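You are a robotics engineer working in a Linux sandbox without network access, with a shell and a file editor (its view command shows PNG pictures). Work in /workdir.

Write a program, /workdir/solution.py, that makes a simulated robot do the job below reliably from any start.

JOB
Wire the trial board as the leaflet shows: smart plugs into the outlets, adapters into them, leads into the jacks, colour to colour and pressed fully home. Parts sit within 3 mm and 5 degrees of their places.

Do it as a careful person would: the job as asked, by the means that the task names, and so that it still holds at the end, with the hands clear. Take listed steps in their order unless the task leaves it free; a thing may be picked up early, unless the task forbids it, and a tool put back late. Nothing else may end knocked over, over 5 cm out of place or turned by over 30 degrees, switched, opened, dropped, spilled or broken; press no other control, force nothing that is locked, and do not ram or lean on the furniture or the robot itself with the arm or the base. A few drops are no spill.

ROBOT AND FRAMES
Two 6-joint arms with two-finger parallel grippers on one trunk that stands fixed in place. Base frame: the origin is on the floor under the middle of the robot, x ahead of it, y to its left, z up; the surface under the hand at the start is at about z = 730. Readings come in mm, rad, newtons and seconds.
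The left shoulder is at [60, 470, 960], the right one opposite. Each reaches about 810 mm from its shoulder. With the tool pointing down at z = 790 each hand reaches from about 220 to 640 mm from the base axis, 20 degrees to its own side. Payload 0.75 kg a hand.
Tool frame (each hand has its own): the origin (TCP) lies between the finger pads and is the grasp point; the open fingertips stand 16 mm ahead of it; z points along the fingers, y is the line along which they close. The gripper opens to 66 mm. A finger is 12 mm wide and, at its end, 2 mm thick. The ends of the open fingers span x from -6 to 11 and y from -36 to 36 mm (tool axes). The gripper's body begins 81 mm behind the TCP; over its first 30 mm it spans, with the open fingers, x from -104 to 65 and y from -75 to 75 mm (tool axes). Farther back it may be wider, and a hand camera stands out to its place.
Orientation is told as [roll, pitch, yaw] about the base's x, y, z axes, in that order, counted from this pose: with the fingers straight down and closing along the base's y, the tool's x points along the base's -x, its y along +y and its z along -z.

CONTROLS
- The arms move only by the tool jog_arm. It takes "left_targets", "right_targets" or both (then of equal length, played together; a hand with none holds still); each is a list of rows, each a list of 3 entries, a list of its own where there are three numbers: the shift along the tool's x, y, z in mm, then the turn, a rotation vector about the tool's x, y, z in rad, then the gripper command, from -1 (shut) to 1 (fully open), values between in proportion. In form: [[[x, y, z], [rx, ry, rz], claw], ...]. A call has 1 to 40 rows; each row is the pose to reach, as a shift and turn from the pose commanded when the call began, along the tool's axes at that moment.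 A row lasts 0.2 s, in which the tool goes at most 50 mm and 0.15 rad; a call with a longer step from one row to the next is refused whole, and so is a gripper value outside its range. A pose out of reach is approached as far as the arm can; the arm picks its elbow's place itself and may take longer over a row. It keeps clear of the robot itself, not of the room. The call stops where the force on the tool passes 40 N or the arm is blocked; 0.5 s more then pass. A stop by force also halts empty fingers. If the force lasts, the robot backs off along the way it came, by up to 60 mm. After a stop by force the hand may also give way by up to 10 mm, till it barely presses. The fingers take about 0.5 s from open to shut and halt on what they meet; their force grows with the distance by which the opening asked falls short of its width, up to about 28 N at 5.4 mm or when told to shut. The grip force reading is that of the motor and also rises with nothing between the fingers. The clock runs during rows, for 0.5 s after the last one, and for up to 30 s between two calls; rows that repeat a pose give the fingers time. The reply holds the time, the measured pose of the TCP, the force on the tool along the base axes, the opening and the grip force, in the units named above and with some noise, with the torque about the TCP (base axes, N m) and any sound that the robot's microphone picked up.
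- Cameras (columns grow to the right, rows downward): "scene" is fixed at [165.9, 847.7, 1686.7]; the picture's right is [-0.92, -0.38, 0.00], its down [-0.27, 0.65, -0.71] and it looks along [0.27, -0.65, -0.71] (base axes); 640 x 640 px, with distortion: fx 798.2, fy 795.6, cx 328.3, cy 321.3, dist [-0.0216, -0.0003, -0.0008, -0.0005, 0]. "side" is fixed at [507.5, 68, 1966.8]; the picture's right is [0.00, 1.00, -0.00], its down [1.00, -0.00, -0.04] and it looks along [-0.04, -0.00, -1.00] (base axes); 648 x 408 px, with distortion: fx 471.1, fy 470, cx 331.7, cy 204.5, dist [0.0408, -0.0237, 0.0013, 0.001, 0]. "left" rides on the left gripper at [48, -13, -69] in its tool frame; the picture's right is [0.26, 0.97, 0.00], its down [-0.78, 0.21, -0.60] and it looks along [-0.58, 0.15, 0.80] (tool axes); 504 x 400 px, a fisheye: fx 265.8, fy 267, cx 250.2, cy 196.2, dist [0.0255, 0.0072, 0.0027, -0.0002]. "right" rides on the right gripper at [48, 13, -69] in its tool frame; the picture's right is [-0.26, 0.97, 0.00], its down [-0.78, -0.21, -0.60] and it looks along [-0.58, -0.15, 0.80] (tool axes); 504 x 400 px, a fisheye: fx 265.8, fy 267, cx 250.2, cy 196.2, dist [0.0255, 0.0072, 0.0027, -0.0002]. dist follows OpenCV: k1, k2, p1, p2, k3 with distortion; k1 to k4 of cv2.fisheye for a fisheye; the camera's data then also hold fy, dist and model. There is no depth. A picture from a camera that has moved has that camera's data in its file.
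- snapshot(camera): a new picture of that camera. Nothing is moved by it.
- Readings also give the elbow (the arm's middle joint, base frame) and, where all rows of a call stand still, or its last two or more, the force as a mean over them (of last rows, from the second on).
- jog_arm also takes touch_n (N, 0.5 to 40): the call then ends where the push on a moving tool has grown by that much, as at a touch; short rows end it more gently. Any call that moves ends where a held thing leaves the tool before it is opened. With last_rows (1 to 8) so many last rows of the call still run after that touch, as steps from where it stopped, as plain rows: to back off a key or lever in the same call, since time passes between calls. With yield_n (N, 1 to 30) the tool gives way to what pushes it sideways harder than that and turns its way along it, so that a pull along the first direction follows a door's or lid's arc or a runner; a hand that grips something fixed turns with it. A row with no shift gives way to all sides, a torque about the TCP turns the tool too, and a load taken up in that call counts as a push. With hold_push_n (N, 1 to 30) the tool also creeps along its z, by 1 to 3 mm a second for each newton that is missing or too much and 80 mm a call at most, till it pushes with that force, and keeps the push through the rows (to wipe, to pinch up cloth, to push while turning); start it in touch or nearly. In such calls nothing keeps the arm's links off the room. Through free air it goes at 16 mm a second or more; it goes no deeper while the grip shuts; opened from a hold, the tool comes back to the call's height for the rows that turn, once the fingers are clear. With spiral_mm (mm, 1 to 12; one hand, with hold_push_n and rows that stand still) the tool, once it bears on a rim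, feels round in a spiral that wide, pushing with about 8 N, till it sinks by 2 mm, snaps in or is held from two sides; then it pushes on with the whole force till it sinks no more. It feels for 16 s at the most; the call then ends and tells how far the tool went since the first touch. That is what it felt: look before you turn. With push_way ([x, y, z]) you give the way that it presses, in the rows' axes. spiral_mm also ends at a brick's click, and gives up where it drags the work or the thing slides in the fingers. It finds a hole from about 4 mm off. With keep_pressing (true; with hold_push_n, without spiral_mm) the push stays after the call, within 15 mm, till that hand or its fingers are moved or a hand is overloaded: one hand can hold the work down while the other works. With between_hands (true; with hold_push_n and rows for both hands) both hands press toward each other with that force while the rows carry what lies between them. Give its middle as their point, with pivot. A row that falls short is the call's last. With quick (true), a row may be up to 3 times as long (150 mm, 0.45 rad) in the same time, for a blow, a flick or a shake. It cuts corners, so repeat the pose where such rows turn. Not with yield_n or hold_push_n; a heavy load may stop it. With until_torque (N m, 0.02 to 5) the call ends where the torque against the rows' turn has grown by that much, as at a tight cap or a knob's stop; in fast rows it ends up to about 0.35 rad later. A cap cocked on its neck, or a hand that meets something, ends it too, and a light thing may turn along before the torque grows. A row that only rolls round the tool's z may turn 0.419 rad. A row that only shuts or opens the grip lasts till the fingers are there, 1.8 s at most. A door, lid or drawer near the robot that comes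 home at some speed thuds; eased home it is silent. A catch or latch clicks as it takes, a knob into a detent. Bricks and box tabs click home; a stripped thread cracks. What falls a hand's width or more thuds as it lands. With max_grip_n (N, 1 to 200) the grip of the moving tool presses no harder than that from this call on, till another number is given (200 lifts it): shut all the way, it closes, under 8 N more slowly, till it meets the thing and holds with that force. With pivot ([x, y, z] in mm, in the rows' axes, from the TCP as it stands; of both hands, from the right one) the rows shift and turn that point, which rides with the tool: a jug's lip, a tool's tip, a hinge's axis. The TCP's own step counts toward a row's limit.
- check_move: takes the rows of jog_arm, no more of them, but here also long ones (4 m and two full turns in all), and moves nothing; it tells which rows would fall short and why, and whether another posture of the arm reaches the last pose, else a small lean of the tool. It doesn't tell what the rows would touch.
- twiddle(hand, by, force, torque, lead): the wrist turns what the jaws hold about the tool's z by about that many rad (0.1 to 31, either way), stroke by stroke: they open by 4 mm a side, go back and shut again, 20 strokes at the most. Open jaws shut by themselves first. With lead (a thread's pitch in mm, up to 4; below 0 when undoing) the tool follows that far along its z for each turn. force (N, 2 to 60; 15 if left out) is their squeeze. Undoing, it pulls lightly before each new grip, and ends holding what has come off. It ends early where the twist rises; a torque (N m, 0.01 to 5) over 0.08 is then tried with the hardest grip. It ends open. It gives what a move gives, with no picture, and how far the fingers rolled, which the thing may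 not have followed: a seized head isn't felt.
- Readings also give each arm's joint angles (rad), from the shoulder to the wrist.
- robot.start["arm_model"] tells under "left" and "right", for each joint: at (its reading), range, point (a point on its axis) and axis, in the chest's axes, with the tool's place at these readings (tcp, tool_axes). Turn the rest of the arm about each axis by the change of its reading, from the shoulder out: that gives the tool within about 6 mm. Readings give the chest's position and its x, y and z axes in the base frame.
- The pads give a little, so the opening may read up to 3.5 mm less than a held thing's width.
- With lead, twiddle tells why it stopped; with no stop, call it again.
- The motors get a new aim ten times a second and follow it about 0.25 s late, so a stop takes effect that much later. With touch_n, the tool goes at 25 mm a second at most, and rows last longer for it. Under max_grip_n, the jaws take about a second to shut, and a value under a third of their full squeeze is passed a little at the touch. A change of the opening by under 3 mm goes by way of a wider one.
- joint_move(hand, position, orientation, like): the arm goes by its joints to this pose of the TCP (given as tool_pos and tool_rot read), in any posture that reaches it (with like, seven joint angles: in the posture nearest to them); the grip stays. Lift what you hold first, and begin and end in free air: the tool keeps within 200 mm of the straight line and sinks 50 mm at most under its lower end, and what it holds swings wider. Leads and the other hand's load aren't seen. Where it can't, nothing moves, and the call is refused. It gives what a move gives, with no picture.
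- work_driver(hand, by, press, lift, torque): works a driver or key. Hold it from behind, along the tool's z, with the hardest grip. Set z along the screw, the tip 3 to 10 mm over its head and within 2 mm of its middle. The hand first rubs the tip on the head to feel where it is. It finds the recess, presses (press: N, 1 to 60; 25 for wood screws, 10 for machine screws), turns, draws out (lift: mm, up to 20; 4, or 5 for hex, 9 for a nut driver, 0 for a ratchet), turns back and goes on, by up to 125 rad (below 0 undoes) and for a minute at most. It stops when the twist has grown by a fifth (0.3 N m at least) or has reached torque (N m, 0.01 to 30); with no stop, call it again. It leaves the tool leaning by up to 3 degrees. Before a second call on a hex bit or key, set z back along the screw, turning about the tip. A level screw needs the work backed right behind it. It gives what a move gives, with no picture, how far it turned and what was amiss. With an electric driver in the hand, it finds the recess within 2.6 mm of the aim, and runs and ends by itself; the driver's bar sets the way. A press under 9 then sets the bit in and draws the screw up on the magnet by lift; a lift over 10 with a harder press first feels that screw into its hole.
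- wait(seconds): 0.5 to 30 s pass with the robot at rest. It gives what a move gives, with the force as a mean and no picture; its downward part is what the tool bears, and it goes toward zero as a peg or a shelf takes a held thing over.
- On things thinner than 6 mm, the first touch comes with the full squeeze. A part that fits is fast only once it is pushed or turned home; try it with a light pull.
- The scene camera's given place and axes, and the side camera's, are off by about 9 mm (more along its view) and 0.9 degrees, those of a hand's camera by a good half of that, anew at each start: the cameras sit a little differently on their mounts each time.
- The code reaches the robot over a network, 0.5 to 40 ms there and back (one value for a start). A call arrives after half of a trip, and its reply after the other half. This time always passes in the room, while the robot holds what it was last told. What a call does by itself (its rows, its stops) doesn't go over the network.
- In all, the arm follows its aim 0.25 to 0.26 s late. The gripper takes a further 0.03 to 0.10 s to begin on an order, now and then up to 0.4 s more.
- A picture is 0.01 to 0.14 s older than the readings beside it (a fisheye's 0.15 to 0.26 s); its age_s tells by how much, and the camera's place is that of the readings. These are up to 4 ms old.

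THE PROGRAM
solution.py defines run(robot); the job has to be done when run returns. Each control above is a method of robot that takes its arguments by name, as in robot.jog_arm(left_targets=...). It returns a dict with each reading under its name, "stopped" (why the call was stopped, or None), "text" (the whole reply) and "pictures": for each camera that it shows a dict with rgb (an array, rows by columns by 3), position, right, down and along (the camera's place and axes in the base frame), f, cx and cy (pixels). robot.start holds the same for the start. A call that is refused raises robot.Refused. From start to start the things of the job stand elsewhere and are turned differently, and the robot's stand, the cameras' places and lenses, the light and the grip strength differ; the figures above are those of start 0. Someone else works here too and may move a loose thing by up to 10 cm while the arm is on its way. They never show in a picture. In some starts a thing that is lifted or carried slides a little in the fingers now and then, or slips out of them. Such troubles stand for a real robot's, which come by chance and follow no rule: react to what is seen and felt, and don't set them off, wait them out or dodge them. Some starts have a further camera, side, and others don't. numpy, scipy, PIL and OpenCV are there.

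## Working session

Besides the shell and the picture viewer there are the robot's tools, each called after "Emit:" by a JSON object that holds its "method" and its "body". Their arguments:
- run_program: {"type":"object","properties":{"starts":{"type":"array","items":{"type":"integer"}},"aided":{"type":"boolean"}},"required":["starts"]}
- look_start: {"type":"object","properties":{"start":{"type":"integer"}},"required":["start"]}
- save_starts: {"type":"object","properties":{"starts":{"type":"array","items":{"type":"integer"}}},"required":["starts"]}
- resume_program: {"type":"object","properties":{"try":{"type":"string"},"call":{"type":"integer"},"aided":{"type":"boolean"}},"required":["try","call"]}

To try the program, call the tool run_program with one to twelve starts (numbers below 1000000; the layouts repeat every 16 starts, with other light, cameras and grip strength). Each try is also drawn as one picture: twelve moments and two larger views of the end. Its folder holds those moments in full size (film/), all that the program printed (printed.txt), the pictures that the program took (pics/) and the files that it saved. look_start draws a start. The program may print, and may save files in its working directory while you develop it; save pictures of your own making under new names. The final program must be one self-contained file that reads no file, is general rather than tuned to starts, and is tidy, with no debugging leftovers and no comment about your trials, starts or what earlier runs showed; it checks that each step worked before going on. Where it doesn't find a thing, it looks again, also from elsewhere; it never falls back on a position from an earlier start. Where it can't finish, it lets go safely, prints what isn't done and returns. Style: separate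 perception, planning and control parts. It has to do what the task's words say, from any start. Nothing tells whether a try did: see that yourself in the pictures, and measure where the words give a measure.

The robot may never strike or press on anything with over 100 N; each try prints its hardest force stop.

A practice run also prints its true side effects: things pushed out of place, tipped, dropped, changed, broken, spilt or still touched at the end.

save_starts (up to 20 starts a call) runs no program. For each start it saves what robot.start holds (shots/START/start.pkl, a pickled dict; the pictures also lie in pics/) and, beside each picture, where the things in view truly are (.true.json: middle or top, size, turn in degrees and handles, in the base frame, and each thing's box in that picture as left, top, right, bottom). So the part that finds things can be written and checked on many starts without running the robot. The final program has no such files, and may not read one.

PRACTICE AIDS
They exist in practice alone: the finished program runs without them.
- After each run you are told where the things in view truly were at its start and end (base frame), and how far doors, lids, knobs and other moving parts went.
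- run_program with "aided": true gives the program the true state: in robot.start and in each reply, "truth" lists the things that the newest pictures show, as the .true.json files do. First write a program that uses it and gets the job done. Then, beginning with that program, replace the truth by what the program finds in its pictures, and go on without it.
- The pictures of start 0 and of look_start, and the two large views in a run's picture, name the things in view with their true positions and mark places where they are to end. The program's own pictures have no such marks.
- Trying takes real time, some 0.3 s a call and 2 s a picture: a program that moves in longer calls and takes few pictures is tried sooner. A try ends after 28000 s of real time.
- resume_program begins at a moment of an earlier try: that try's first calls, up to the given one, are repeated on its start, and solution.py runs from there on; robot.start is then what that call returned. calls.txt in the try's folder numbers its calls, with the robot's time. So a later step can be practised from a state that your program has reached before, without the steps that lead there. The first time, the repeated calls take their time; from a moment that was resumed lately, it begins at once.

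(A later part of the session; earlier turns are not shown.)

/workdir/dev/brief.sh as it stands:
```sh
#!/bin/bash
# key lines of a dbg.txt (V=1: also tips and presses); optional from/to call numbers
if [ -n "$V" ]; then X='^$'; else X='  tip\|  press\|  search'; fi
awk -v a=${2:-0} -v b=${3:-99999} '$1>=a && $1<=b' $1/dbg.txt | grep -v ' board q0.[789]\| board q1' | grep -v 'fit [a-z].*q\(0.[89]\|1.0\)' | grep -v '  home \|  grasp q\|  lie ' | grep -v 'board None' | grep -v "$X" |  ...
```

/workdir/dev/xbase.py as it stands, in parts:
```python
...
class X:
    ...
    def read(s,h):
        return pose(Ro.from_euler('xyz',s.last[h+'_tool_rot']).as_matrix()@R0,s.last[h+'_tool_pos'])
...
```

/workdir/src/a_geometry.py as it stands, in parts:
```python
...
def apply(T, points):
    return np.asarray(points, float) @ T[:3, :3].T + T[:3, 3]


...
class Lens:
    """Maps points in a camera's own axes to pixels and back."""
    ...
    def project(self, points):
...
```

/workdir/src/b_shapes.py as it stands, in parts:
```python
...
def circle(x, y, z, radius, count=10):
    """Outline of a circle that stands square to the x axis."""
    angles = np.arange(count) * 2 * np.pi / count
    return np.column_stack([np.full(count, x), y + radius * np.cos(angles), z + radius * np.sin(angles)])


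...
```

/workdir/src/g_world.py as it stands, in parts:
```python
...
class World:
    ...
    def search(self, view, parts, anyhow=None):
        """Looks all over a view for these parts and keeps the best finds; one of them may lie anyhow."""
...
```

```bash
cd /workdir && dev/brief.sh runs/016_start9 0 900 | uniq -f1 | grep -v 'INSERT' | awk '$1>380' | head -110
```

```text
394 SEAT blueA [-0.3 0 0.6] [0.4 0.5 -0.4] seated snapped
394 PICK redA left at [642.5 167.9 751.7] y-4 pitch 30
429 SLID q0.90 [1.1 -0.1 0.6] [-0.7 -3.9 -0.2]
435 SLID q0.90 [2.7 -0.1 3.3] [-0.3 0.9 -0.3]
439 SEAT redA [-0.2 -0.7 0.5] [0.4 0.2 -0.4] seated snapped
439 PICK greenA left at [648.4 266.5 748.5] y-3 pitch 23
478 SLID q0.94 [3. -0.1 3.9] [-0.5 0.5 -0.3]
482 SEAT greenA [-0.1 -0.3 0.4] [0.4 0.1 0.1] seated snapped
482 LOCATE blueB
484 PICK blueB left at [299. 98.8 737.8] y-170 up[0 0.5 0.8] pitch 8
493 PUT_DOWN [303.6 0 736.5] y0 gap 12.2
499 PICK blueB right at [308. -1.4 735.6] y-7 pitch 15
529 SEAT blueB [0.8 -0.6 -1.] [-1.7 -0.4 -0.9] seated snapped
529 LOCATE greenB
532 PICK greenB left at [351.6 296.1 739.3] y86 pitch 8
540 PUT_DOWN [303.6 0 736.5] y0 gap 11.8
546 PICK greenB right at [308.5 -4.9 736.5] y-21 up[0 -0.1 1.] pitch 8
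579 SEAT greenB [0.6 -0.3 -0.5] [-0.3 -0.5 -0.5] seated snapped
579 PICK redB left at [350.3 202.4 735.5] y93 pitch 8
588 PUT_DOWN [303.6 0 736.5] y0 gap 12.0
594 PICK redB right at [303.2 6.4 737.1] y29 up[-0.2 -0.5 0.9] pitch 15
603 fit redB q0.78 n85 sup0.86 x2 d [1. 2.1 -0.7] [1.3 -7.3 -4.] z760 roll-26
603 PUT_DOWN [303.6 -80 736.5] y0 gap 12.4
609 PICK redB right at [289. -76.9 739.] y-121 up[0.1 0.3 1.] pitch -8*
618 fit redB q0.71 n64 sup0.67 x12 d [-0.3 -1.2 -0.6] [1.1 3.8 -1.8] z766 roll31
618 PUT_DOWN [292.4 -93.4 736.5] y-80 gap 14.8
620 fit redB q0.73 n61 sup0.70 x8 d [0.1 0 0.1] [-1.1 0.1 -0.2] z762 roll30
624 fit redB q0.78 n91 sup0.69 x8 d [-0.1 -0.1 -0.3] [30.6 -0.2 -0.1] z736 roll31
624 PICK redB right at [292.3 -93.4 736.2] y-80 up[0 0.5 0.9] pitch 15
626 fit redB q0.77 n87 sup0.59 x8 d [-0.3 -1.3 -3.2] [0.3 -0.6 0.] z735 roll31
629 fit redB q0.79 n93 sup0.58 x8 d [0.8 -2.2 -3.5] [-3. 0 0.6] z734 roll28
633 fit redB q0.70 n50 sup0.66 x12 d [-8.8 3.7 5.3] [-37.6 27.6 -10.9] z769 roll-12
633 PRINT no way to put down the redB
639 LAY_ASIDE 
643 LOCATE redB
645 PICK redB right at [283.1 -106.1 738.3] y120 pitch 15
653 PUT_DOWN [303.6 0 736.5] y0 gap 14.7
659 PICK redB right at [303. 6.4 736.8] y19 up[-0.1 -0.5 0.8] pitch 15
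668 PUT_DOWN [303.6 -40 736.5] y0 gap 14.9
674 PICK redB right at [305.3 -24.1 736.8] y40 up[-0.1 -0.2 1.] pitch 8
682 PUT_DOWN [303.6 -80 736.5] y0 gap 15.1
688 PICK redB right at [304.1 -56.5 733.5] y67 up[-0.2 -0.3 0.9] pitch 15
696 PUT_DOWN [303.6 -40 736.5] y0 gap 15.0
702 PICK redB right at [302.8 -23.8 738.9] y46 up[0.1 -0.2 1.] pitch -8
710 PUT_DOWN [303.6 -80 736.5] y0 gap 14.6
716 PICK redB right at [301.8 -55.6 738.3] y73 up[0 0.1 1.] pitch 8
725 PUT_DOWN [303.6 -80 736.5] y0 gap 15.2
731 PICK redB right at [306.4 -59.5 730.5] y54 up[-0.5 -0.5 0.7] pitch 15
733 PRINT the redB has moved
733 PICK redB right at [302.8 -56.6 733.] y74 up[-0.5 -0.4 0.8] pitch 15
770 PRINT the redB does not enter its socket
795 SLID q0.87 [0.4 -1.2 -1.] [-0.3 -6.3 -2.6]
799 fit redB q0.73 n49 sup0.79 x2 d [1.2 -0.5 -0.1] [0.5 -4.4 -1.2] z764 roll1
801 fit redB q0.79 n43 sup0.74 x2 d [0.3 -0.8 -1.] [0.2 -3.4 -1.6] z763 roll1
801 SLID q0.79 [0.3 -0.8 -1.] [0.2 -3.4 -1.6]
803 fit redB q0.73 n54 sup0.76 x2 d [-0.3 -0.8 1.] [0.8 -3.5 -1.8] z764 roll2
805 fit redB q0.75 n54 sup0.76 x2 d [-0.3 -0.7 0.8] [0.8 -4. -1.5] z765 roll1
809 fit FAILED redB q0.11 n73 sup-0.25 x3 d [0.1 0.4 0.] [-0.4 0 -0.7] z765 roll-0
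809 PRINT the redB is not in its socket
809 LOCATE redB
811 fit FAILED redB q0.63 n27 sup0.88 x12 d [1.2 -10 22.1] [-13.7 28.5 -38.6] z793 roll-23
815 fit FAILED redB q0.64 n13 sup0.89 x12 d [10.6 4.8 11.3] [-18.3 30.1 -18.6] z782 roll-25
819 PRINT no way to grasp the redB
819 LOCATE redB
827 PRINT no way to grasp the redB
827 LOCATE redB
833 PRINT no way to grasp the redB
833 LOCATE redB
839 PRINT no way to grasp the redB
839 LOCATE redB
841 PRINT the redB could not be plugged in
842 PRINT Not done: redB
```

```bash
cd /workdir && cat dev/show.py dev/crop.py; V=1 dev/brief.sh runs/016_start9 740 812 | uniq -f1 | head -60; V=1 dev/brief.sh runs/016_start2 451 470 | head -20; ls runs/016_start9 runs/016_start9/film; ls runs/016_start9/pics | tail -3
```

```text
# dev/show.py run cols scale callnumbers... : pictures with fitted dots
exec(open('/workdir/dev/lib.py').read())
L=pickle.load(open(sys.argv[1]+'/log.pkl','rb'));cols=int(sys.argv[2]);sc=float(sys.argv[3]);want=list(map(int,sys.argv[4:]));n=0;ims={}
for e in L['log']:
    if e['name']!='note':
        n+=1
        if e['name']=='snapshot' and n in want:
            ims[n]=cv2.resize(cv2.cvtColor(np.ascontiguousarray(e['reply']['pictures'][e['kw']['camera']]['rgb']),cv2.COLOR_RGB2BGR),None,fx=sc,fy=sc,interpolation=cv2.INTER_CUBIC);cv2.putText(ims[n],str(n),(25,15),0,.5,(0,0,255),2)
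    elif 'dots' in e and n in ims and not os.environ.get('BARE'):
        for x,y,t in e['dots']: cv2.circle(ims[n],(int(((x+.5)*sc-.5)*8),int(((y+.5)*sc-.5)*8)),6,(0,255,255) if t>.25 else (255,0,255),-1,cv2.LINE_AA,3)
I=list(ims.values());cv2.imwrite('/workdir/v/a.png',stack([stack(I[i:i+cols],1) for i in range(0,len(I),cols)]))
# dev/crop.py run cols px calls... : crops round the fitted part
exec(open('/workdir/dev/lib.py').read())
L=pickle.load(open(sys.argv[1]+'/log.pkl','rb'));cols=int(sys.argv[2]);px=int(sys.argv[3]);want=list(map(int,sys.argv[4:]));n=0;ims={}
for e in L['log']:
    if e['name']!='note':
        n+=1
        if e['name']=='snapshot': pic=e['reply']['pictures'][e['kw']['camera']]
    elif e.get('fit','board')!='board' and n in want:
        k=[k for k in KINDS if e['fit'].endswith(k.name)][0];P=Lens(pic).project(apply(e['view'],k.shapes['red'].corners));c=(P.min(0)+P.max(0))/2;r=(P.max(0)-P.min(0)).max()*.62+4;sc=px/2/r
        im=cv2.warpAffine(cv2.cvtColor(np.ascontiguousarray(pic['rgb']),cv2.COLOR_RGB2BGR),np.array([[sc,0,px/2-sc*c[0]],[0,sc,px/2-sc*c[1]]]),(px,px),flags=cv2.INTER_CUBIC)
        if os.environ.get('GAMMA'): im=(255*(im/255)**.6).astype(np.uint8)
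        if not os.environ.get('BARE'):
            for x,y,t in e['dots']: cv2.circle(im,(int(((x-c[0])*sc+px/2)*8),int(((y-c[1])*sc+px/2)*8)),6,(0,255,255) if t>.25 else (255,0,255),-1,cv2.LINE_AA,3)
        cv2.putText(im,str(n),(5,15),0,.5,(0,0,255),2);ims[n]=im
I=list(ims.values());cv2.imwrite('/workdir/v/a.png',stack([stack(I[i:i+cols],1) for i in range(0,len(I),cols)]))
742 INSERT redB right gap 12.1 grasp [1.3 -8.1 0.7]
744 tip [-0.5 0.8] d 18.4 rot [0 0.1 0.2] F [1.8 2.4 4.5] snaps 4
748 tip [-0.6 -0.9] d 5.1 rot [-0.1 0.1 0.2] F [-11.2 -6.6 2.6] snaps 4
750 tip [-0.1 0.2] d 2.5 rot [0 0 -0.3] F [-10 -6.5 2.4] snaps 4
752 tip [0.8 -2.6] d -1.4 rot [-0.6 0.2 -0.3] F [-15. -7.5 3.6] snaps 4
754 tip [-0.3 0.7] d 2.9 rot [0.2 0 0.2] F [-10.2 -7.1 3.] snaps 4
756 tip [-0.2 -1.6] d -1.2 rot [-0.6 0.3 -0.1] F [-16.4 -7.6 2.8] snaps 4
758 tip [-0.8 2.1] d 3.5 rot [-0.3 0 -0.2] F [-10.9 -7.5 2.3] snaps 4
760 tip [1.1 0.3] d -1.0 rot [-0.3 0.3 -0.1] F [-17.6 -7.4 4.] snaps 4
764 tip [-0.6 1.4] d 2.3 rot [-0.2 0 -0.] F [-11.6 -6.5 2.6] snaps 4
766 tip [0.3 0.3] d -1.4 rot [0 0 0.1] F [-10.5 -3.3 3.4] snaps 4
768 tip [-0.9 2.2] d 3.0 rot [0 -0.1 -0.] F [-11.1 -6.9 2.] snaps 4
770 tip [0 -0.5] d -1.3 rot [0 0 0.1] F [-16.5 -7.3 4.1] snaps 4
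770 PRINT the redB does not enter its socket
772 INSERT redB right gap 11.9 grasp [1.5 -7.1 1.1]
774 tip [0.9 2.1] d 17.3 rot [0 0 0.1] F [1.5 1. 4.7] snaps 4
778 tip [-1.1 -1.6] d 5.3 rot [-0.3 -0.1 -0.2] F [-11.1 -6.5 2.7] snaps 4
781 tip [-0.1 0.3] d 2.6 rot [0.1 -0.1 -0.] F [-11.2 -5.5 3.] snaps 4
783 tip [0.6 -2.3] d -1.6 rot [-0.1 0.2 -0.2] F [-14.7 -6.7 1.8] snaps 4
785 tip [-0.2 1.5] d 3.6 rot [-0.1 0 -0.1] F [-10.1 -6.3 1.6] snaps 4
787 tip [1.2 -1.5] d -1.7 rot [-0.3 0.3 -0.1] F [-18.6 -8.4 3.9] snaps 4
791 tip [-0.4 2.5] d 2.6 rot [0 -0.3 -0.4] F [-10.9 -6.7 2.8] snaps 4
793 tip [0 -0.3] d -1.8 rot [-0.1 0.3 0.2] F [-16.1 -7.2 3.5] snaps 4
793 press 4
795 SLID q0.87 [0.4 -1.2 -1.] [-0.3 -6.3 -2.6]
795 tip [-0.3 -4.9] d -4.1 rot [-1. -5.6 -2.4] F [-19.7 -6.3 3.1] snaps 4
795 press 8
797 tip [2.4 -6.5] d -6.4 rot [-0.2 -3.7 -0.4] F [-28.9 -10.9 0.1] snaps 4
797 press 12
799 fit redB q0.73 n49 sup0.79 x2 d [1.2 -0.5 -0.1] [0.5 -4.4 -1.2] z764 roll1
799 tip [2.9 -5.9] d -8.8 rot [0.3 -4.1 -0.3] F [-24.2 -6. 2.8] snaps 4
799 press 16
801 fit redB q0.79 n43 sup0.74 x2 d [0.3 -0.8 -1.] [0.2 -3.4 -1.6] z763 roll1
801 SLID q0.79 [0.3 -0.8 -1.] [0.2 -3.4 -1.6]
801 tip [2.5 -6.] d -11.8 rot [0.7 -7.9 -1.6] F [-37.3 -14.4 4.] snaps 4
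801 press 19
803 fit redB q0.73 n54 sup0.76 x2 d [-0.3 -0.8 1.] [0.8 -3.5 -1.8] z764 roll2
803 tip [2.5 -5.8] d -12.0 rot [0.4 -7.9 -0.8] F [-7.3 -3.3 3.4] snaps 4
803 press 22
805 fit redB q0.75 n54 sup0.76 x2 d [-0.3 -0.7 0.8] [0.8 -4. -1.5] z765 roll1
805 tip [3.2 -4.7] d -11.9 rot [0 -8.4 -0.4] F [-24.1 -10.5 3.5] snaps 4
805 press 0
809 fit FAILED redB q0.11 n73 sup-0.25 x3 d [0.1 0.4 0.] [-0.4 0 -0.7] z765 roll-0
809 PRINT the redB is not in its socket
809 LOCATE redB
811 fit FAILED redB q0.63 n27 sup0.88 x12 d [1.2 -10 22.1] [-13.7 28.5 -38.6] z793 roll-23
811 search red bar q0.89 m7+ 5s
451 PRINT the greenB has moved
451 PICK greenB right at [371.4 -78.6 738.1] y173 up[0 0.3 0.9] pitch -8
460 PRINT no way to put down the greenB
462 PRINT no way to put down the greenB
464 PRINT no way to put down the greenB
466 LAY_ASIDE 
466 PRINT a pose is out of the right arm's reach
466 PRINT no way to put down the greenB
468 LAY_ASIDE 
468 PRINT a pose is out of the right arm's reach
468 PRINT no way to put down the greenB
470 LAY_ASIDE 
470 PRINT a pose is out of the right arm's reach
470 PRINT no way to put down the greenB
runs/016_start9:
calls.txt
ckpt_128.pkl
ckpt_20.pkl
ckpt_341.pkl
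ckpt_394.pkl
ckpt_439.pkl
ckpt_482.pkl
ckpt_529.pkl
ckpt_57.pkl
ckpt_579.pkl
dbg.txt
film
film.png
log.pkl
pics
printed.txt
solution.py

runs/016_start9/film:
00_0s.png
01_39s.png
02_93s.png
03_146s.png
04_236s.png
05_350s.png
06_552s.png
07_762s.png
08_942s.png
09_1104s.png
10_1362s.png
11_1584s.png
900_right.png
902_right.json
902_right.png
```

View /workdir/runs/016_start9/film.png

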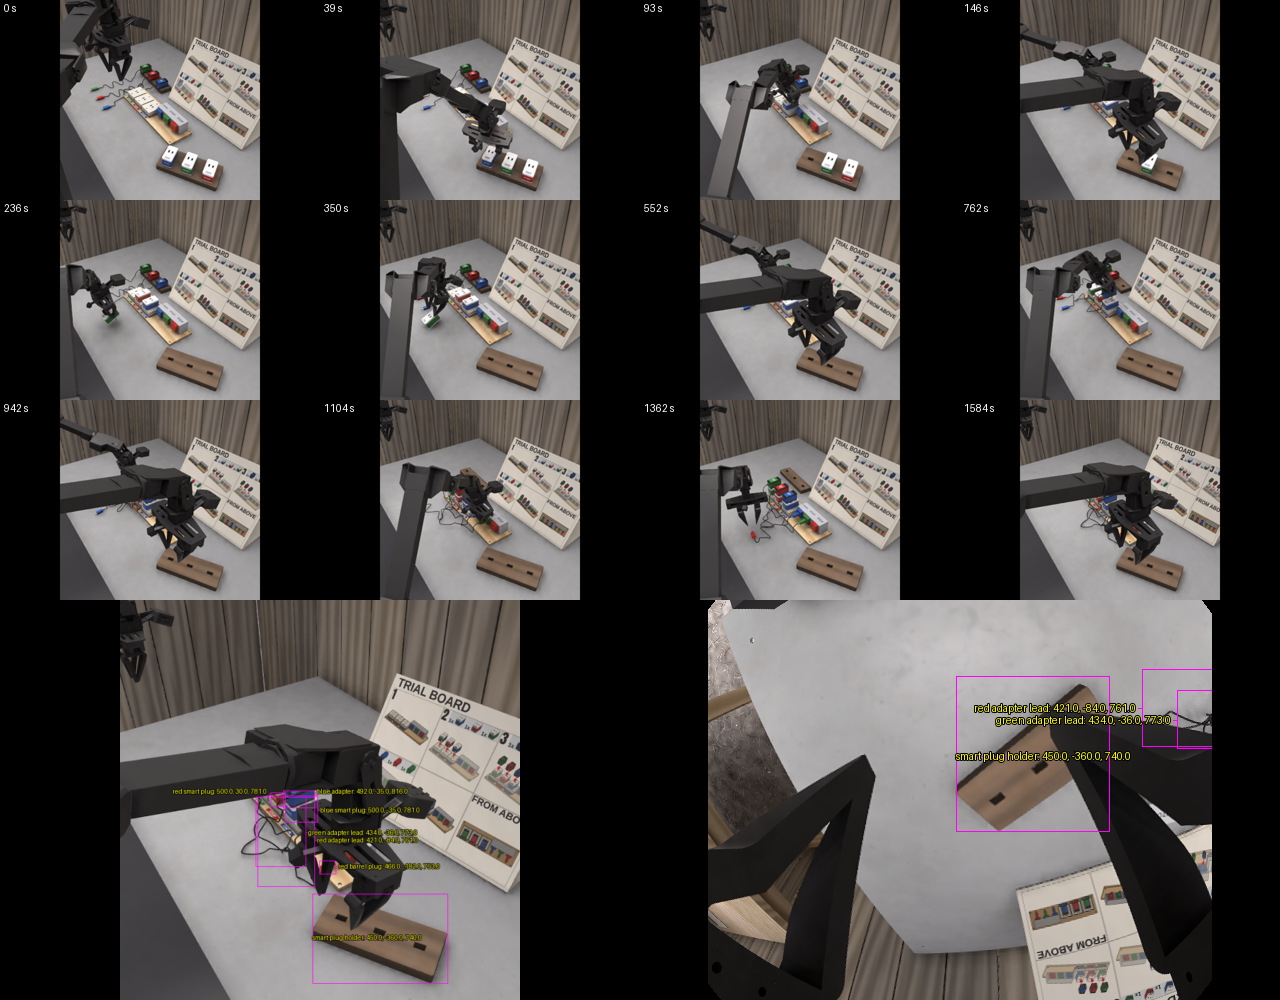

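```bash
cd /workdir && BARE=1 python3 dev/show.py runs/016_start9 3 1 744 750 752 760 770 795
```

```text
(no output)
```

View /workdir/v/a.png

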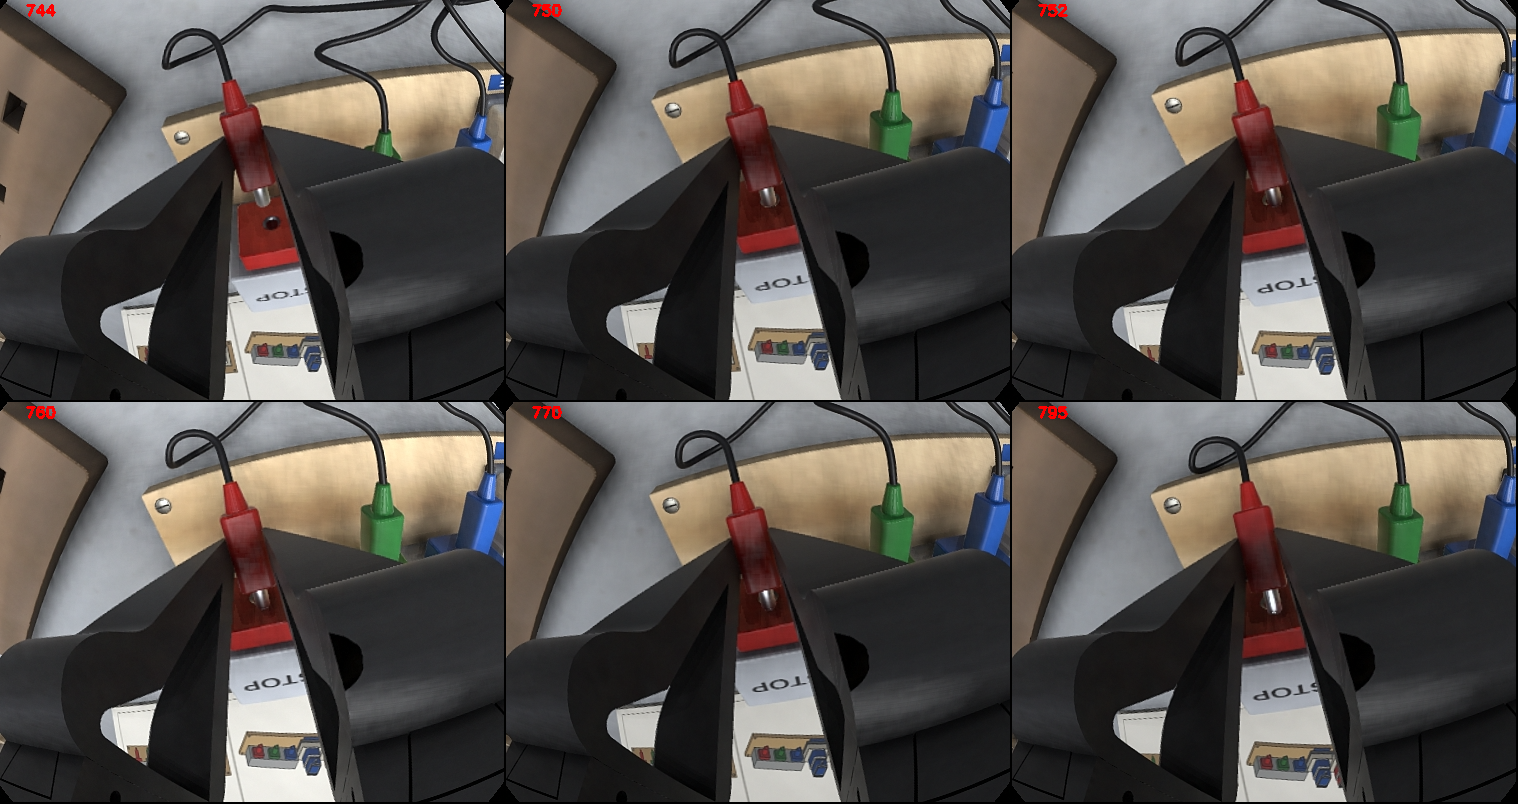

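View /workdir/v/a.png

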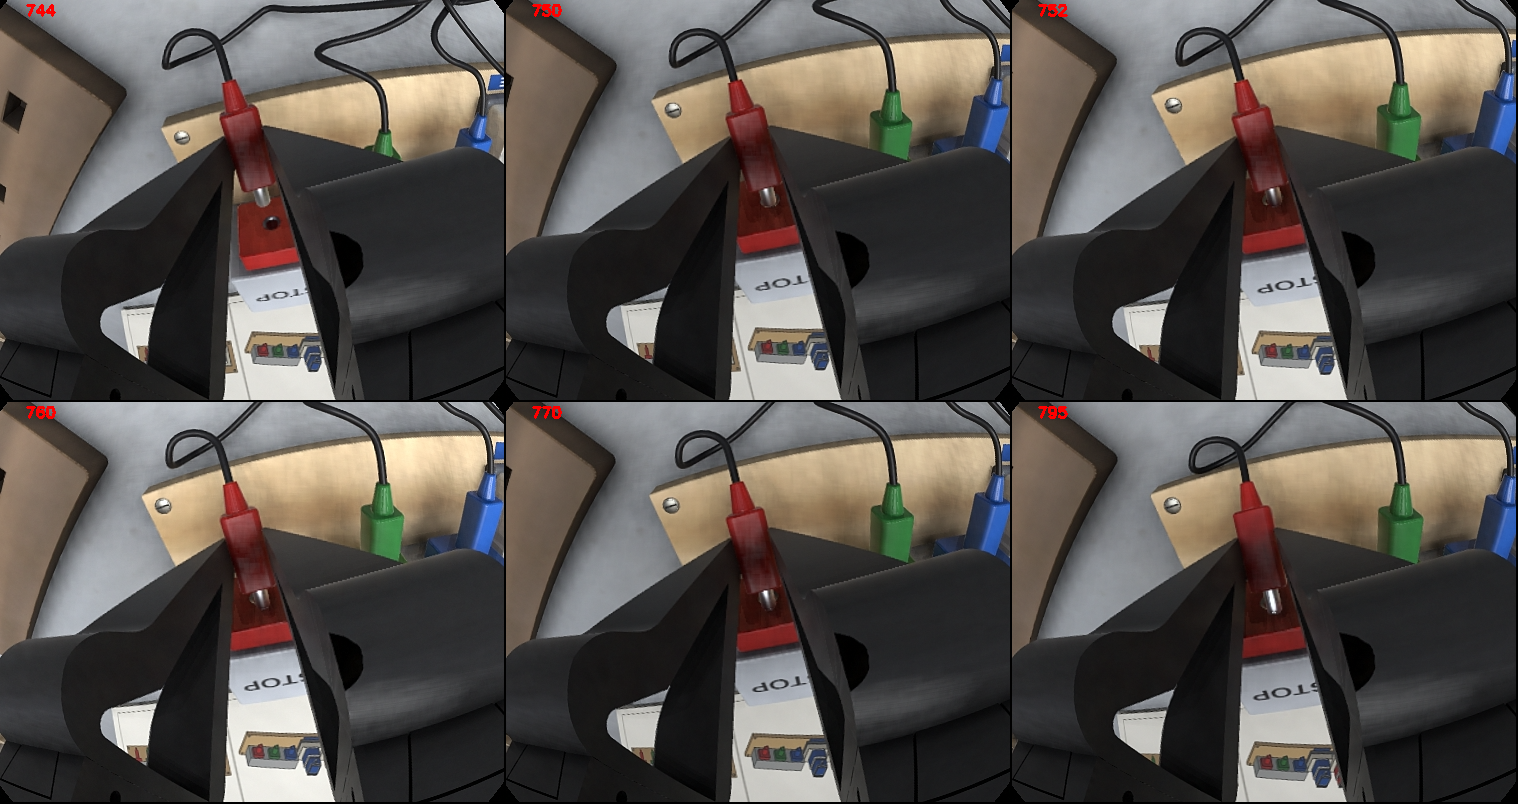

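```bash
cd /workdir && mv dev/zoom.py dev/tipz.py && cat > dev/zoom.py <<'E'
def zoom(im,box,s,grid=0):
    x0,y0,x1,y1=map(int,box);return cv2.resize(im[y0:y1,x0:x1],None,fx=s,fy=s,interpolation=cv2.INTER_CUBIC)
def stack(I,axis=0):
    o=1-axis;m=max(i.shape[o] for i in I)
    return np.concatenate([np.pad(i,[(0,m-i.shape[0] if o==0 else 0),(0,m-i.shape[1] if o==1 else 0),(0,0)]) for i in I],axis)
E
grep -n 'def stack' dev/*.py; GAMMA=1 python3 dev/tipz.py runs/016_start9 3 400 60 744 750 752 758 760 770 2>&1 | tail -3
```

```text
dev/zoom.py:3:def stack(I,axis=0):
```

View /workdir/v/a.png

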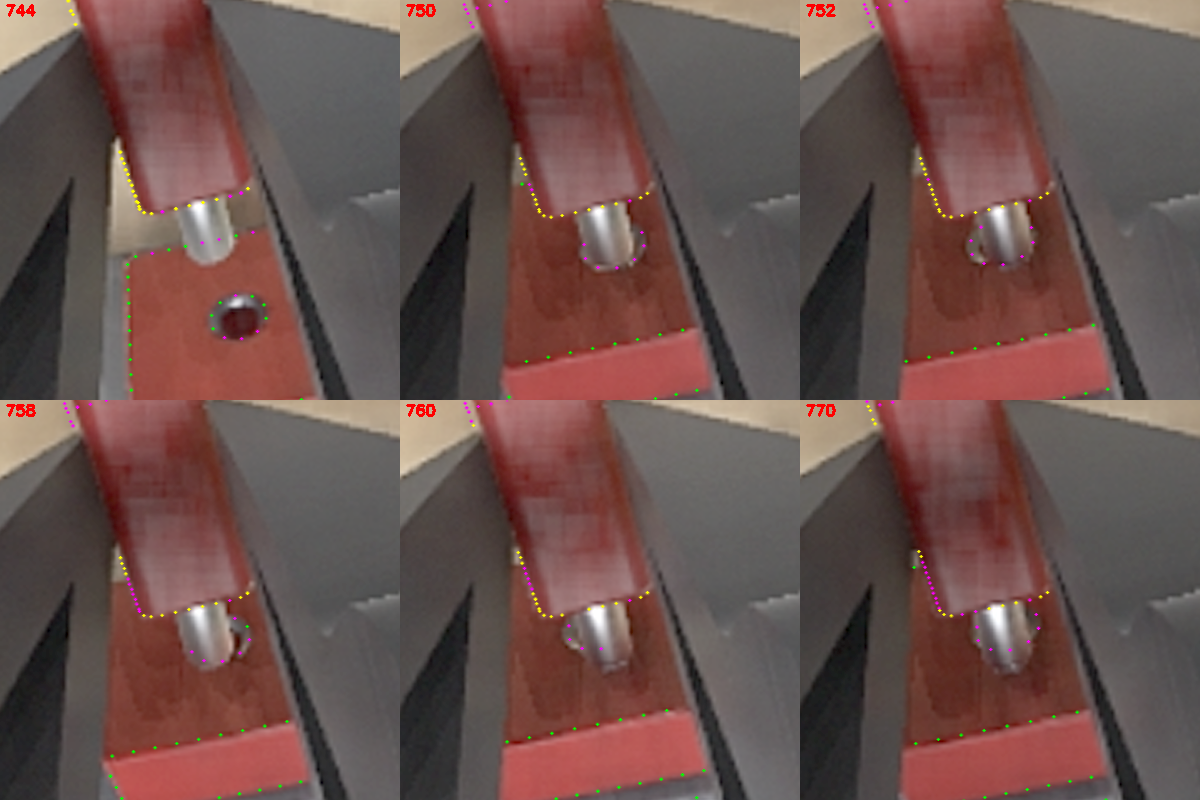

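```bash
cd /workdir; cat > dev/entries.py <<'E'
import sys,re
# per insertion: each attempt (aim -> result), last in-hand estimate
K=sys.argv[1]
for run in sys.argv[2:]:
    o=None
    for l in open(run+'/dbg.txt'):
        w=l.split()
        if w[1]=='INSERT':
            name=w[2][0]+w[3][0].upper()+(w[5] if w[3]!='adapter' else w[4])[0];o=f"{run.split('start')[1]:>2} {name}:" if name[1]==K else None;prev=None;pr=False;home=False
        elif o and w[1]=='home': home=True
        elif o and w[1]=='press': pr=True
        elif o and w[1]=='tip':
            m=re.search(r'tip \[(.*?)\] d (\S+)',l);t=f"{','.join(m[1].split())},{m[2]}"
            if not pr and not home and prev: o+=f" ({prev})>({t})"
            prev=t;home=False
        elif o and w[1] in('SEAT','PICK','LOCATE'):
            print(o[:200],'END',prev);o=None
E
python3 dev/entries.py B runs/016_*
```

```text
 0 bBr: (0.1,0.4,3.7)>(-0.3,-0.5,-4.8) END -0.3,-0.5,-11.7
 0 gBr: (-0.2,0.5,2.8)>(-1.8,-0.7,-3.9) END 0.1,-1.,-10.9
 0 rBr: (0.1,0.6,2.3)>(-0.4,-0.6,-3.6) END -0.3,-0.8,-11.3
 1 bBl: (-0.2,0.5,4.8)>(-0.2,-0.5,-4.0) END -0.2,-0.6,-11.8
 1 gBr: (0.5,0.3,3.2)>(-0.2,-1.2,-4.5) END -0.1,-1.,-11.7
 1 rBr: (-0.1,-0.6,2.4)>(-0.3,-0.6,-4.6) END -0.2,-0.5,-11.3
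11 bBr: (0.6,-0.3,5.1)>(-0.3,-0.4,-3.4) END -0.1,-0.3,-9.1
11 gBr: (0.5,0.3,3.0)>(-0.9,-0.8,-4.8) END -0.5,-0.4,-11.1
13 bBr: (0.,-0.2,5.8)>(-0.4,-0.3,-4.2) END -0.3,-0.4,-9.7
13 gBr: (0.2,-0.1,2.8)>(-0.9,-0.3,-3.3) END -0.1,-0.1,-10.0
13 rBr: (0.2,-0.7,5.2)>(-0.7,-1.1,-4.4) END -0.5,-1.2,-10.9
 2 bBr: (-0.2,-0.5,3.2)>(0.2,-0.8,-4.3) END 0.3,-0.9,-10.7
 3 bBr: (-0.3,-0.1,3.2)>(-0.3,-1.,-4.2) END -0.1,-1.,-10.9
 3 gBr: (0.1,-0.4,2.8)>(-1.4,-1.,-4.0) END 0.1,-1.1,-10.7
 3 rBr: (0.,-0.3,3.3)>(-0.3,-0.8,-5.4) END -0.7,-0.8,-10.5
 6 bBr: (0.3,-0.4,4.2)>(-0.1,-1.,-4.6) END -0.1,-1.2,-11.3
 6 gBr: (0.4,-0.4,4.8)>(-0.3,-1.,-4.9) END -0.,-1.,-11.5
 6 rBr: (-0.5,0.4,4.0)>(-1.,-1.2,-6.3) END -1.,-1.2,-11.8
 7 bBr: (0.1,0.1,2.7)>(0.5,-1.3,-3.8) END 0.1,-1.6,-10.6
 7 gBr: (0.1,0.6,4.0)>(-0.3,-0.8,-4.1) END -0.2,-0.4,-9.9
 7 rBr: (-0.,0.4,4.1)>(-0.8,-0.4,-3.3) END -0.4,-0.8,-10.0
 8 bBr: (-0.4,0.6,5.4)>(-0.2,-1.5,-4.3) END -0.2,-1.3,-11.0
 8 gBr: (-0.2,-0.5,3.1)>(-0.2,-1.1,-4.4) END -0.2,-0.9,-11.3
 8 rBr: (0.3,-0.6,4.3)>(-0.9,-1.1,-4.9) END -0.9,-1.3,-11.4
 9 bBr: (-0.1,0.1,3.4)>(-0.3,-0.5,-4.4) END 0.1,-0.9,-11.1
 9 gBr: (-0.2,-0.2,2.8)>(-1.1,-0.8,-4.3) END -0.1,-0.4,-11.0
 9 rBr: (-0.1,0.3,2.6)>(0.6,-2.3,-1.6) (-0.2,1.5,3.6)>(1.2,-1.5,-1.7) (-0.4,2.5,2.6)>(0.,-0.3,-1.8) END 3.2,-4.7,-11.9
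```

```bash
cd /workdir && python3 - <<'E'
s=open('dev/tipz.py').read()
s=s.replace("cv2.putText(im,str(n)","""
            if k.rolls and not os.environ.get('BARE'):
                for q in Lens(pic).project(apply(e['view'],circle(k.prong,0,0,2.8))): cv2.circle(im,tuple(int(v*8) for v in (q-c)*sc+px/2),8,(255,255,0),-1,cv2.LINE_AA,3)
            cv2.putText(im,str(n)""").replace("            \n","")
open('dev/tipz.py','w').write(s)
E
GAMMA=1 python3 dev/tipz.py runs/016_start9 4 330 40 744 756 760 783 793 513 564 566 2>&1 | tail -3;  V=1 dev/brief.sh runs/016_start9 505 570 | grep tip | cut -c1-60 | awk '$1<518 || $1>556'; cat src/d_vision.py | sed -n 120,289p
```

```text
511 tip [0.7 1.8] d 16.8 rot [0 0.3 -0.1] F [1. 1.8 4.9] sna
515 tip [0.8 -0.] d 4.6 rot [0.1 0.2 -0.1] F [-11.6 -10.9 2.
558 tip [0.7 1.8] d 17.2 rot [0 0.6 -0.2] F [1.9 2.5 4.4] sn
561 tip [-0.6 -1.1] d 5.5 rot [-0.1 0.1 -0.1] F [-11.5 -8.4 
565 tip [0.7 -0.1] d 3.2 rot [0 0 -0.] F [-11.3 -8.2 2.] sna
567 tip [-0.4 -0.7] d 2.9 rot [0 0 -0.2] F [-11.3 -8.6 2.] s
569 tip [-0.2 -0.2] d 2.8 rot [-0.1 0.1 -0.1] F [-11.4 -9.1 
        contrast = norm((looks[2] - looks[1]) / LOOK_SPREAD)
        crowding = np.maximum(norm((looks[0] - looks[1]) / LOOK_SPREAD), norm((looks[3] - looks[2]) / LOOK_SPREAD))
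        finger = material == MATERIALS.index("finger")
        masked = finger.any(0) & (shape.materials[0] != MATERIALS.index("finger"))
        good = in_sight & (contrast > 0.55) & (crowding < 0.6 * contrast) & ~masked
        keep = keep[good]
        self.points, self.steps = shape.edge_points[keep], shape.edge_steps[keep]
        self.sample_index = keep
        self.looks = looks[1:3, good]
        self.known = material[1:3, good] != UNKNOWN
        self.materials = material[1:3, good]
        self.upward = upward[1:3, good]
        crease = (material[1] == material[2])[good]
        self.weight = np.minimum(length[keep] * stride[keep] / 3, 1) * np.where(crease, 0.25, 1)
        self.weight *= np.clip(contrast[good] / 2, 0.3, 1)

    def __len__(self):
        return len(self.points)

    def search(self, view, reach):
        """Scores each place across each edge, up to 'reach' pixels off, as being that edge."""
        lens = self.photo.lens
        pixels = lens.project(apply(view, self.points))
        along = unit(lens.project(apply(view, self.points + 0.01 * self.steps)) - pixels)
        self.origin, self.normal = pixels, np.column_stack([along[:, 1], -along[:, 0]])
        offsets = np.arange(-reach - 2, reach + 2.01, 0.5)
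        places = pixels[:, None] + offsets[:, None] * self.normal[:, None]
        colours = (self.photo.sample(places - 0.7 * along[:, None]) + self.photo.sample(places + 0.7 * along[:, None])) / 2
        slope = norm(colours[:, 5:-3] - colours[:, 3:-5])
        sides = look_features(colours[:, :-8]), look_features(colours[:, 8:])
        score = np.ones_like(slope)
        dimming = np.minimum(*(wanted[:, :1] - seen[..., 0] for seen, wanted in zip(sides, self.looks)))
        shadow = (0.7 * np.clip(dimming, 0, 1) * self.known.all(0)[:, None])[..., None] * (1, 0, 0)
        for seen, wanted, known in zip(sides, self.looks, self.known):
            tint = wanted[:, None] * (0, 1, 1)
            paling = np.clip(dot(wanted[:, None] - seen, tint) / (dot(tint, tint) + 1e-6), -0.2, 0.4)
            misfit = (((seen + shadow + paling[..., None] * tint - wanted[:, None]) / LOOK_SPREAD) ** 2).sum(-1)
            score *= np.maximum(1 / (1 + misfit / 6) ** 2, np.where(known, 0.0, 0.4)[:, None])
        change = (sides[1] - sides[0]) / LOOK_SPREAD
        wanted = ((self.looks[1] - self.looks[0]) / LOOK_SPREAD)[:, None]
        agreement = (change * unit(wanted)).sum(-1)
        score *= np.clip(agreement / np.clip(0.4 * norm(wanted), 0.3, 2.0), 0, 1)
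        before, here, after = slope[:, :-2], slope[:, 1:-1], slope[:, 2:]
        peak = (here >= before) & (here > after) & lens.contains(places[:, 5:-5], 2)
        levels = colours[:, 1:-9].mean(-1), colours[:, 9:-1].mean(-1)
        self.brightening = (levels[1] - levels[0]) / (levels[1] + levels[0] + 0.05)
        summit = np.clip(0.25 * (after - before) / np.maximum(2 * here - before - after, 1e-6), -0.25, 0.25)
        self.offsets = offsets[5:-5] + summit + self.photo.glare * self.brightening
        self.scores = score[:, 1:-1] * peak * np.clip(here / np.maximum(slope.max(1, keepdims=True), 1e-6) * 3, 0, 1)

    def linearise(self, view):
        """How far each edge has moved across itself since the search, and its change with the body's twist."""
        lens = self.photo.lens
        points = apply(view, self.points)
        pixels = lens.project(points)
        moved = ((pixels - self.origin) * self.normal).sum(1)
        pull = np.column_stack([((lens.project(points + 0.01 * axis) - pixels) * self.normal).sum(1) / 0.01
                                for axis in view[:3, :3].T])
        return moved, np.column_stack([pull, np.cross(self.points, pull)])

    def match(self, moved, width):
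        """Soft choice of the edge found near each expected one: the gap to it and the trust in it."""
        gaps = self.offsets - moved[:, None]
        trust = self.scores / (1 + (gaps / width) ** 2) ** 2
        self.best = np.arange(len(gaps)), trust.argmax(1)
        return gaps[self.best], trust[self.best]


def support(photo, camera, shape, poses, only=None):
    """For many poses of a shape, or of only one material of it: the evidence and the area, in pixels."""
    points, normals, areas, materials = shape.skin()
    if only is not None:
        areas = areas * (materials == MATERIALS.index(only))
    evidence, lens = photo.evidence(), photo.lens
    scores, sizes = [], []
    for first in range(0, len(poses), 500):
        views = (inv(camera) @ poses[first:first + 500]).astype(np.float32)
        turned = views[:, :3, :3].transpose(0, 2, 1)
        places = points.astype(np.float32) @ turned + views[:, None, :3, 3]
        facing = -((normals.astype(np.float32) @ turned) * places).sum(-1)
        pixels = lens.project(places)
        inside = lens.contains(pixels) & (places[..., 2] > 0)
        size = np.maximum(facing, 0) * inside * areas * lens.focal[0] ** 2 / np.maximum(norm(places), 20) ** 3
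        u, v = np.moveaxis(np.rint(np.where(inside[..., None], pixels, 0)).astype(int), -1, 0)
        scores.append((size * evidence[materials, v, u]).sum(1))
        sizes.append((size * ~photo.hidden[v, u]).sum(1))
    return np.concatenate(scores), np.concatenate(sizes)


def twist_poses(twists):
    poses = np.tile(np.eye(4), (len(twists), 1, 1))
    poses[:, :3, :3], poses[:, :3, 3] = Rotation.from_rotvec(twists[:, 3:]).as_matrix(), twists[:, :3]
    return poses


def spread(shifts, turns):
    """Covariance of a twist, from its deviations in mm and degrees."""
    return np.diag(np.r_[np.broadcast_to(shifts, 3), np.broadcast_to(turns, 3) * DEG] ** 2)


def adjoint(T):
    """Carries a twist from the axes of T to the axes that T is given in."""
    A = np.zeros((6, 6))
    A[:3, :3] = A[3:, 3:] = T[:3, :3]
    A[:3, 3:] = np.cross(T[:3, 3], T[:3, :3].T).T
    return A


def carry_spread(covariance, source, target):
    """Covariance of a twist in the axes of 'source', restated in the axes of 'target'."""
    A = adjoint(inv(target) @ source)
    return A @ covariance @ A.T


def coarse_fit(photo, camera, shape, guess, covariance, draws=600, rounds=6):
    """Random search around a guess for the pose with the most evidence."""
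    random = np.random.default_rng(2)
    root = np.linalg.cholesky(covariance + 1e-12 * np.eye(6))
    mean, scatter = np.zeros(6), 1.5 * np.eye(6)
    for _ in range(rounds):
        draw = mean + random.standard_normal((draws, 6)) @ np.linalg.cholesky(scatter).T
        score, size = support(photo, camera, shape, guess @ twist_poses(draw @ root.T))
        best = draw[np.argsort(0.004 * size.mean() * (draw ** 2).sum(1) - score)[:max(12, draws // 25)]]
        mean, scatter = best.mean(0), np.cov(best.T) + 0.08 * scatter
    return guess @ twist_pose(root @ mean)


class Fit:
    """Pose of one body that puts its edges on those of a picture, given a guess and its covariance."""

    EDGE_ERROR = 0.8

    def __init__(self, photo, camera, bodies, index, covariance, start=None, reaches=(9, 4, 3)):
        shape, guess = bodies[index]
        bodies = list(bodies)
        prior = np.linalg.inv(covariance)
        T = guess if start is None else start
        self.quality, self.count, self.information = 0.0, 0.0, np.zeros((6, 6))
        for reach in reaches:
            bodies[index] = (shape, T)
            self.outline = outline = Outline(photo, camera, bodies, index)
            if len(outline) < 8:
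                break
            outline.search(inv(camera) @ T, reach)
            for width in np.array([0.6, 0.45, 0.3, 0.25]) * reach:
                moved, slopes = outline.linearise(inv(camera) @ T)
                gaps, trust = outline.match(moved, width)
                weight = outline.weight * trust / self.EDGE_ERROR ** 2
                self.information = slopes.T @ (weight[:, None] * slopes)
                pull = slopes.T @ (weight * gaps) - prior @ pose_twist(inv(guess) @ T)
                T = T @ twist_pose(np.linalg.solve(self.information + prior, pull))
            trust = outline.match(outline.linearise(inv(camera) @ T)[0], 2.0)[1]
            self.count = outline.weight.sum()
            self.quality = (outline.weight * np.minimum(trust / 0.3, 1)).sum() / self.count
        self.pose, self.view = T, inv(camera) @ T
        self.covariance = np.linalg.inv(self.information + prior)
        offset = pose_twist(inv(guess) @ T)
        self.surprise = offset @ prior @ offset

    def glare(self):
        """The camera's glare that would fit this picture best, and the weight of that estimate."""
        outline = self.outline
        moved, slopes = outline.linearise(self.view)
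        gaps, trust = outline.match(moved, 1.0)
        slopes = np.column_stack([slopes, -outline.brightening[outline.best]])
        weight = outline.weight * trust / self.EDGE_ERROR ** 2
        covariance = np.linalg.inv(slopes.T @ (weight[:, None] * slopes) + 1e-3 * np.eye(7))
        return outline.photo.glare + covariance[6] @ slopes.T @ (weight * gaps), 1 / covariance[6, 6]
```

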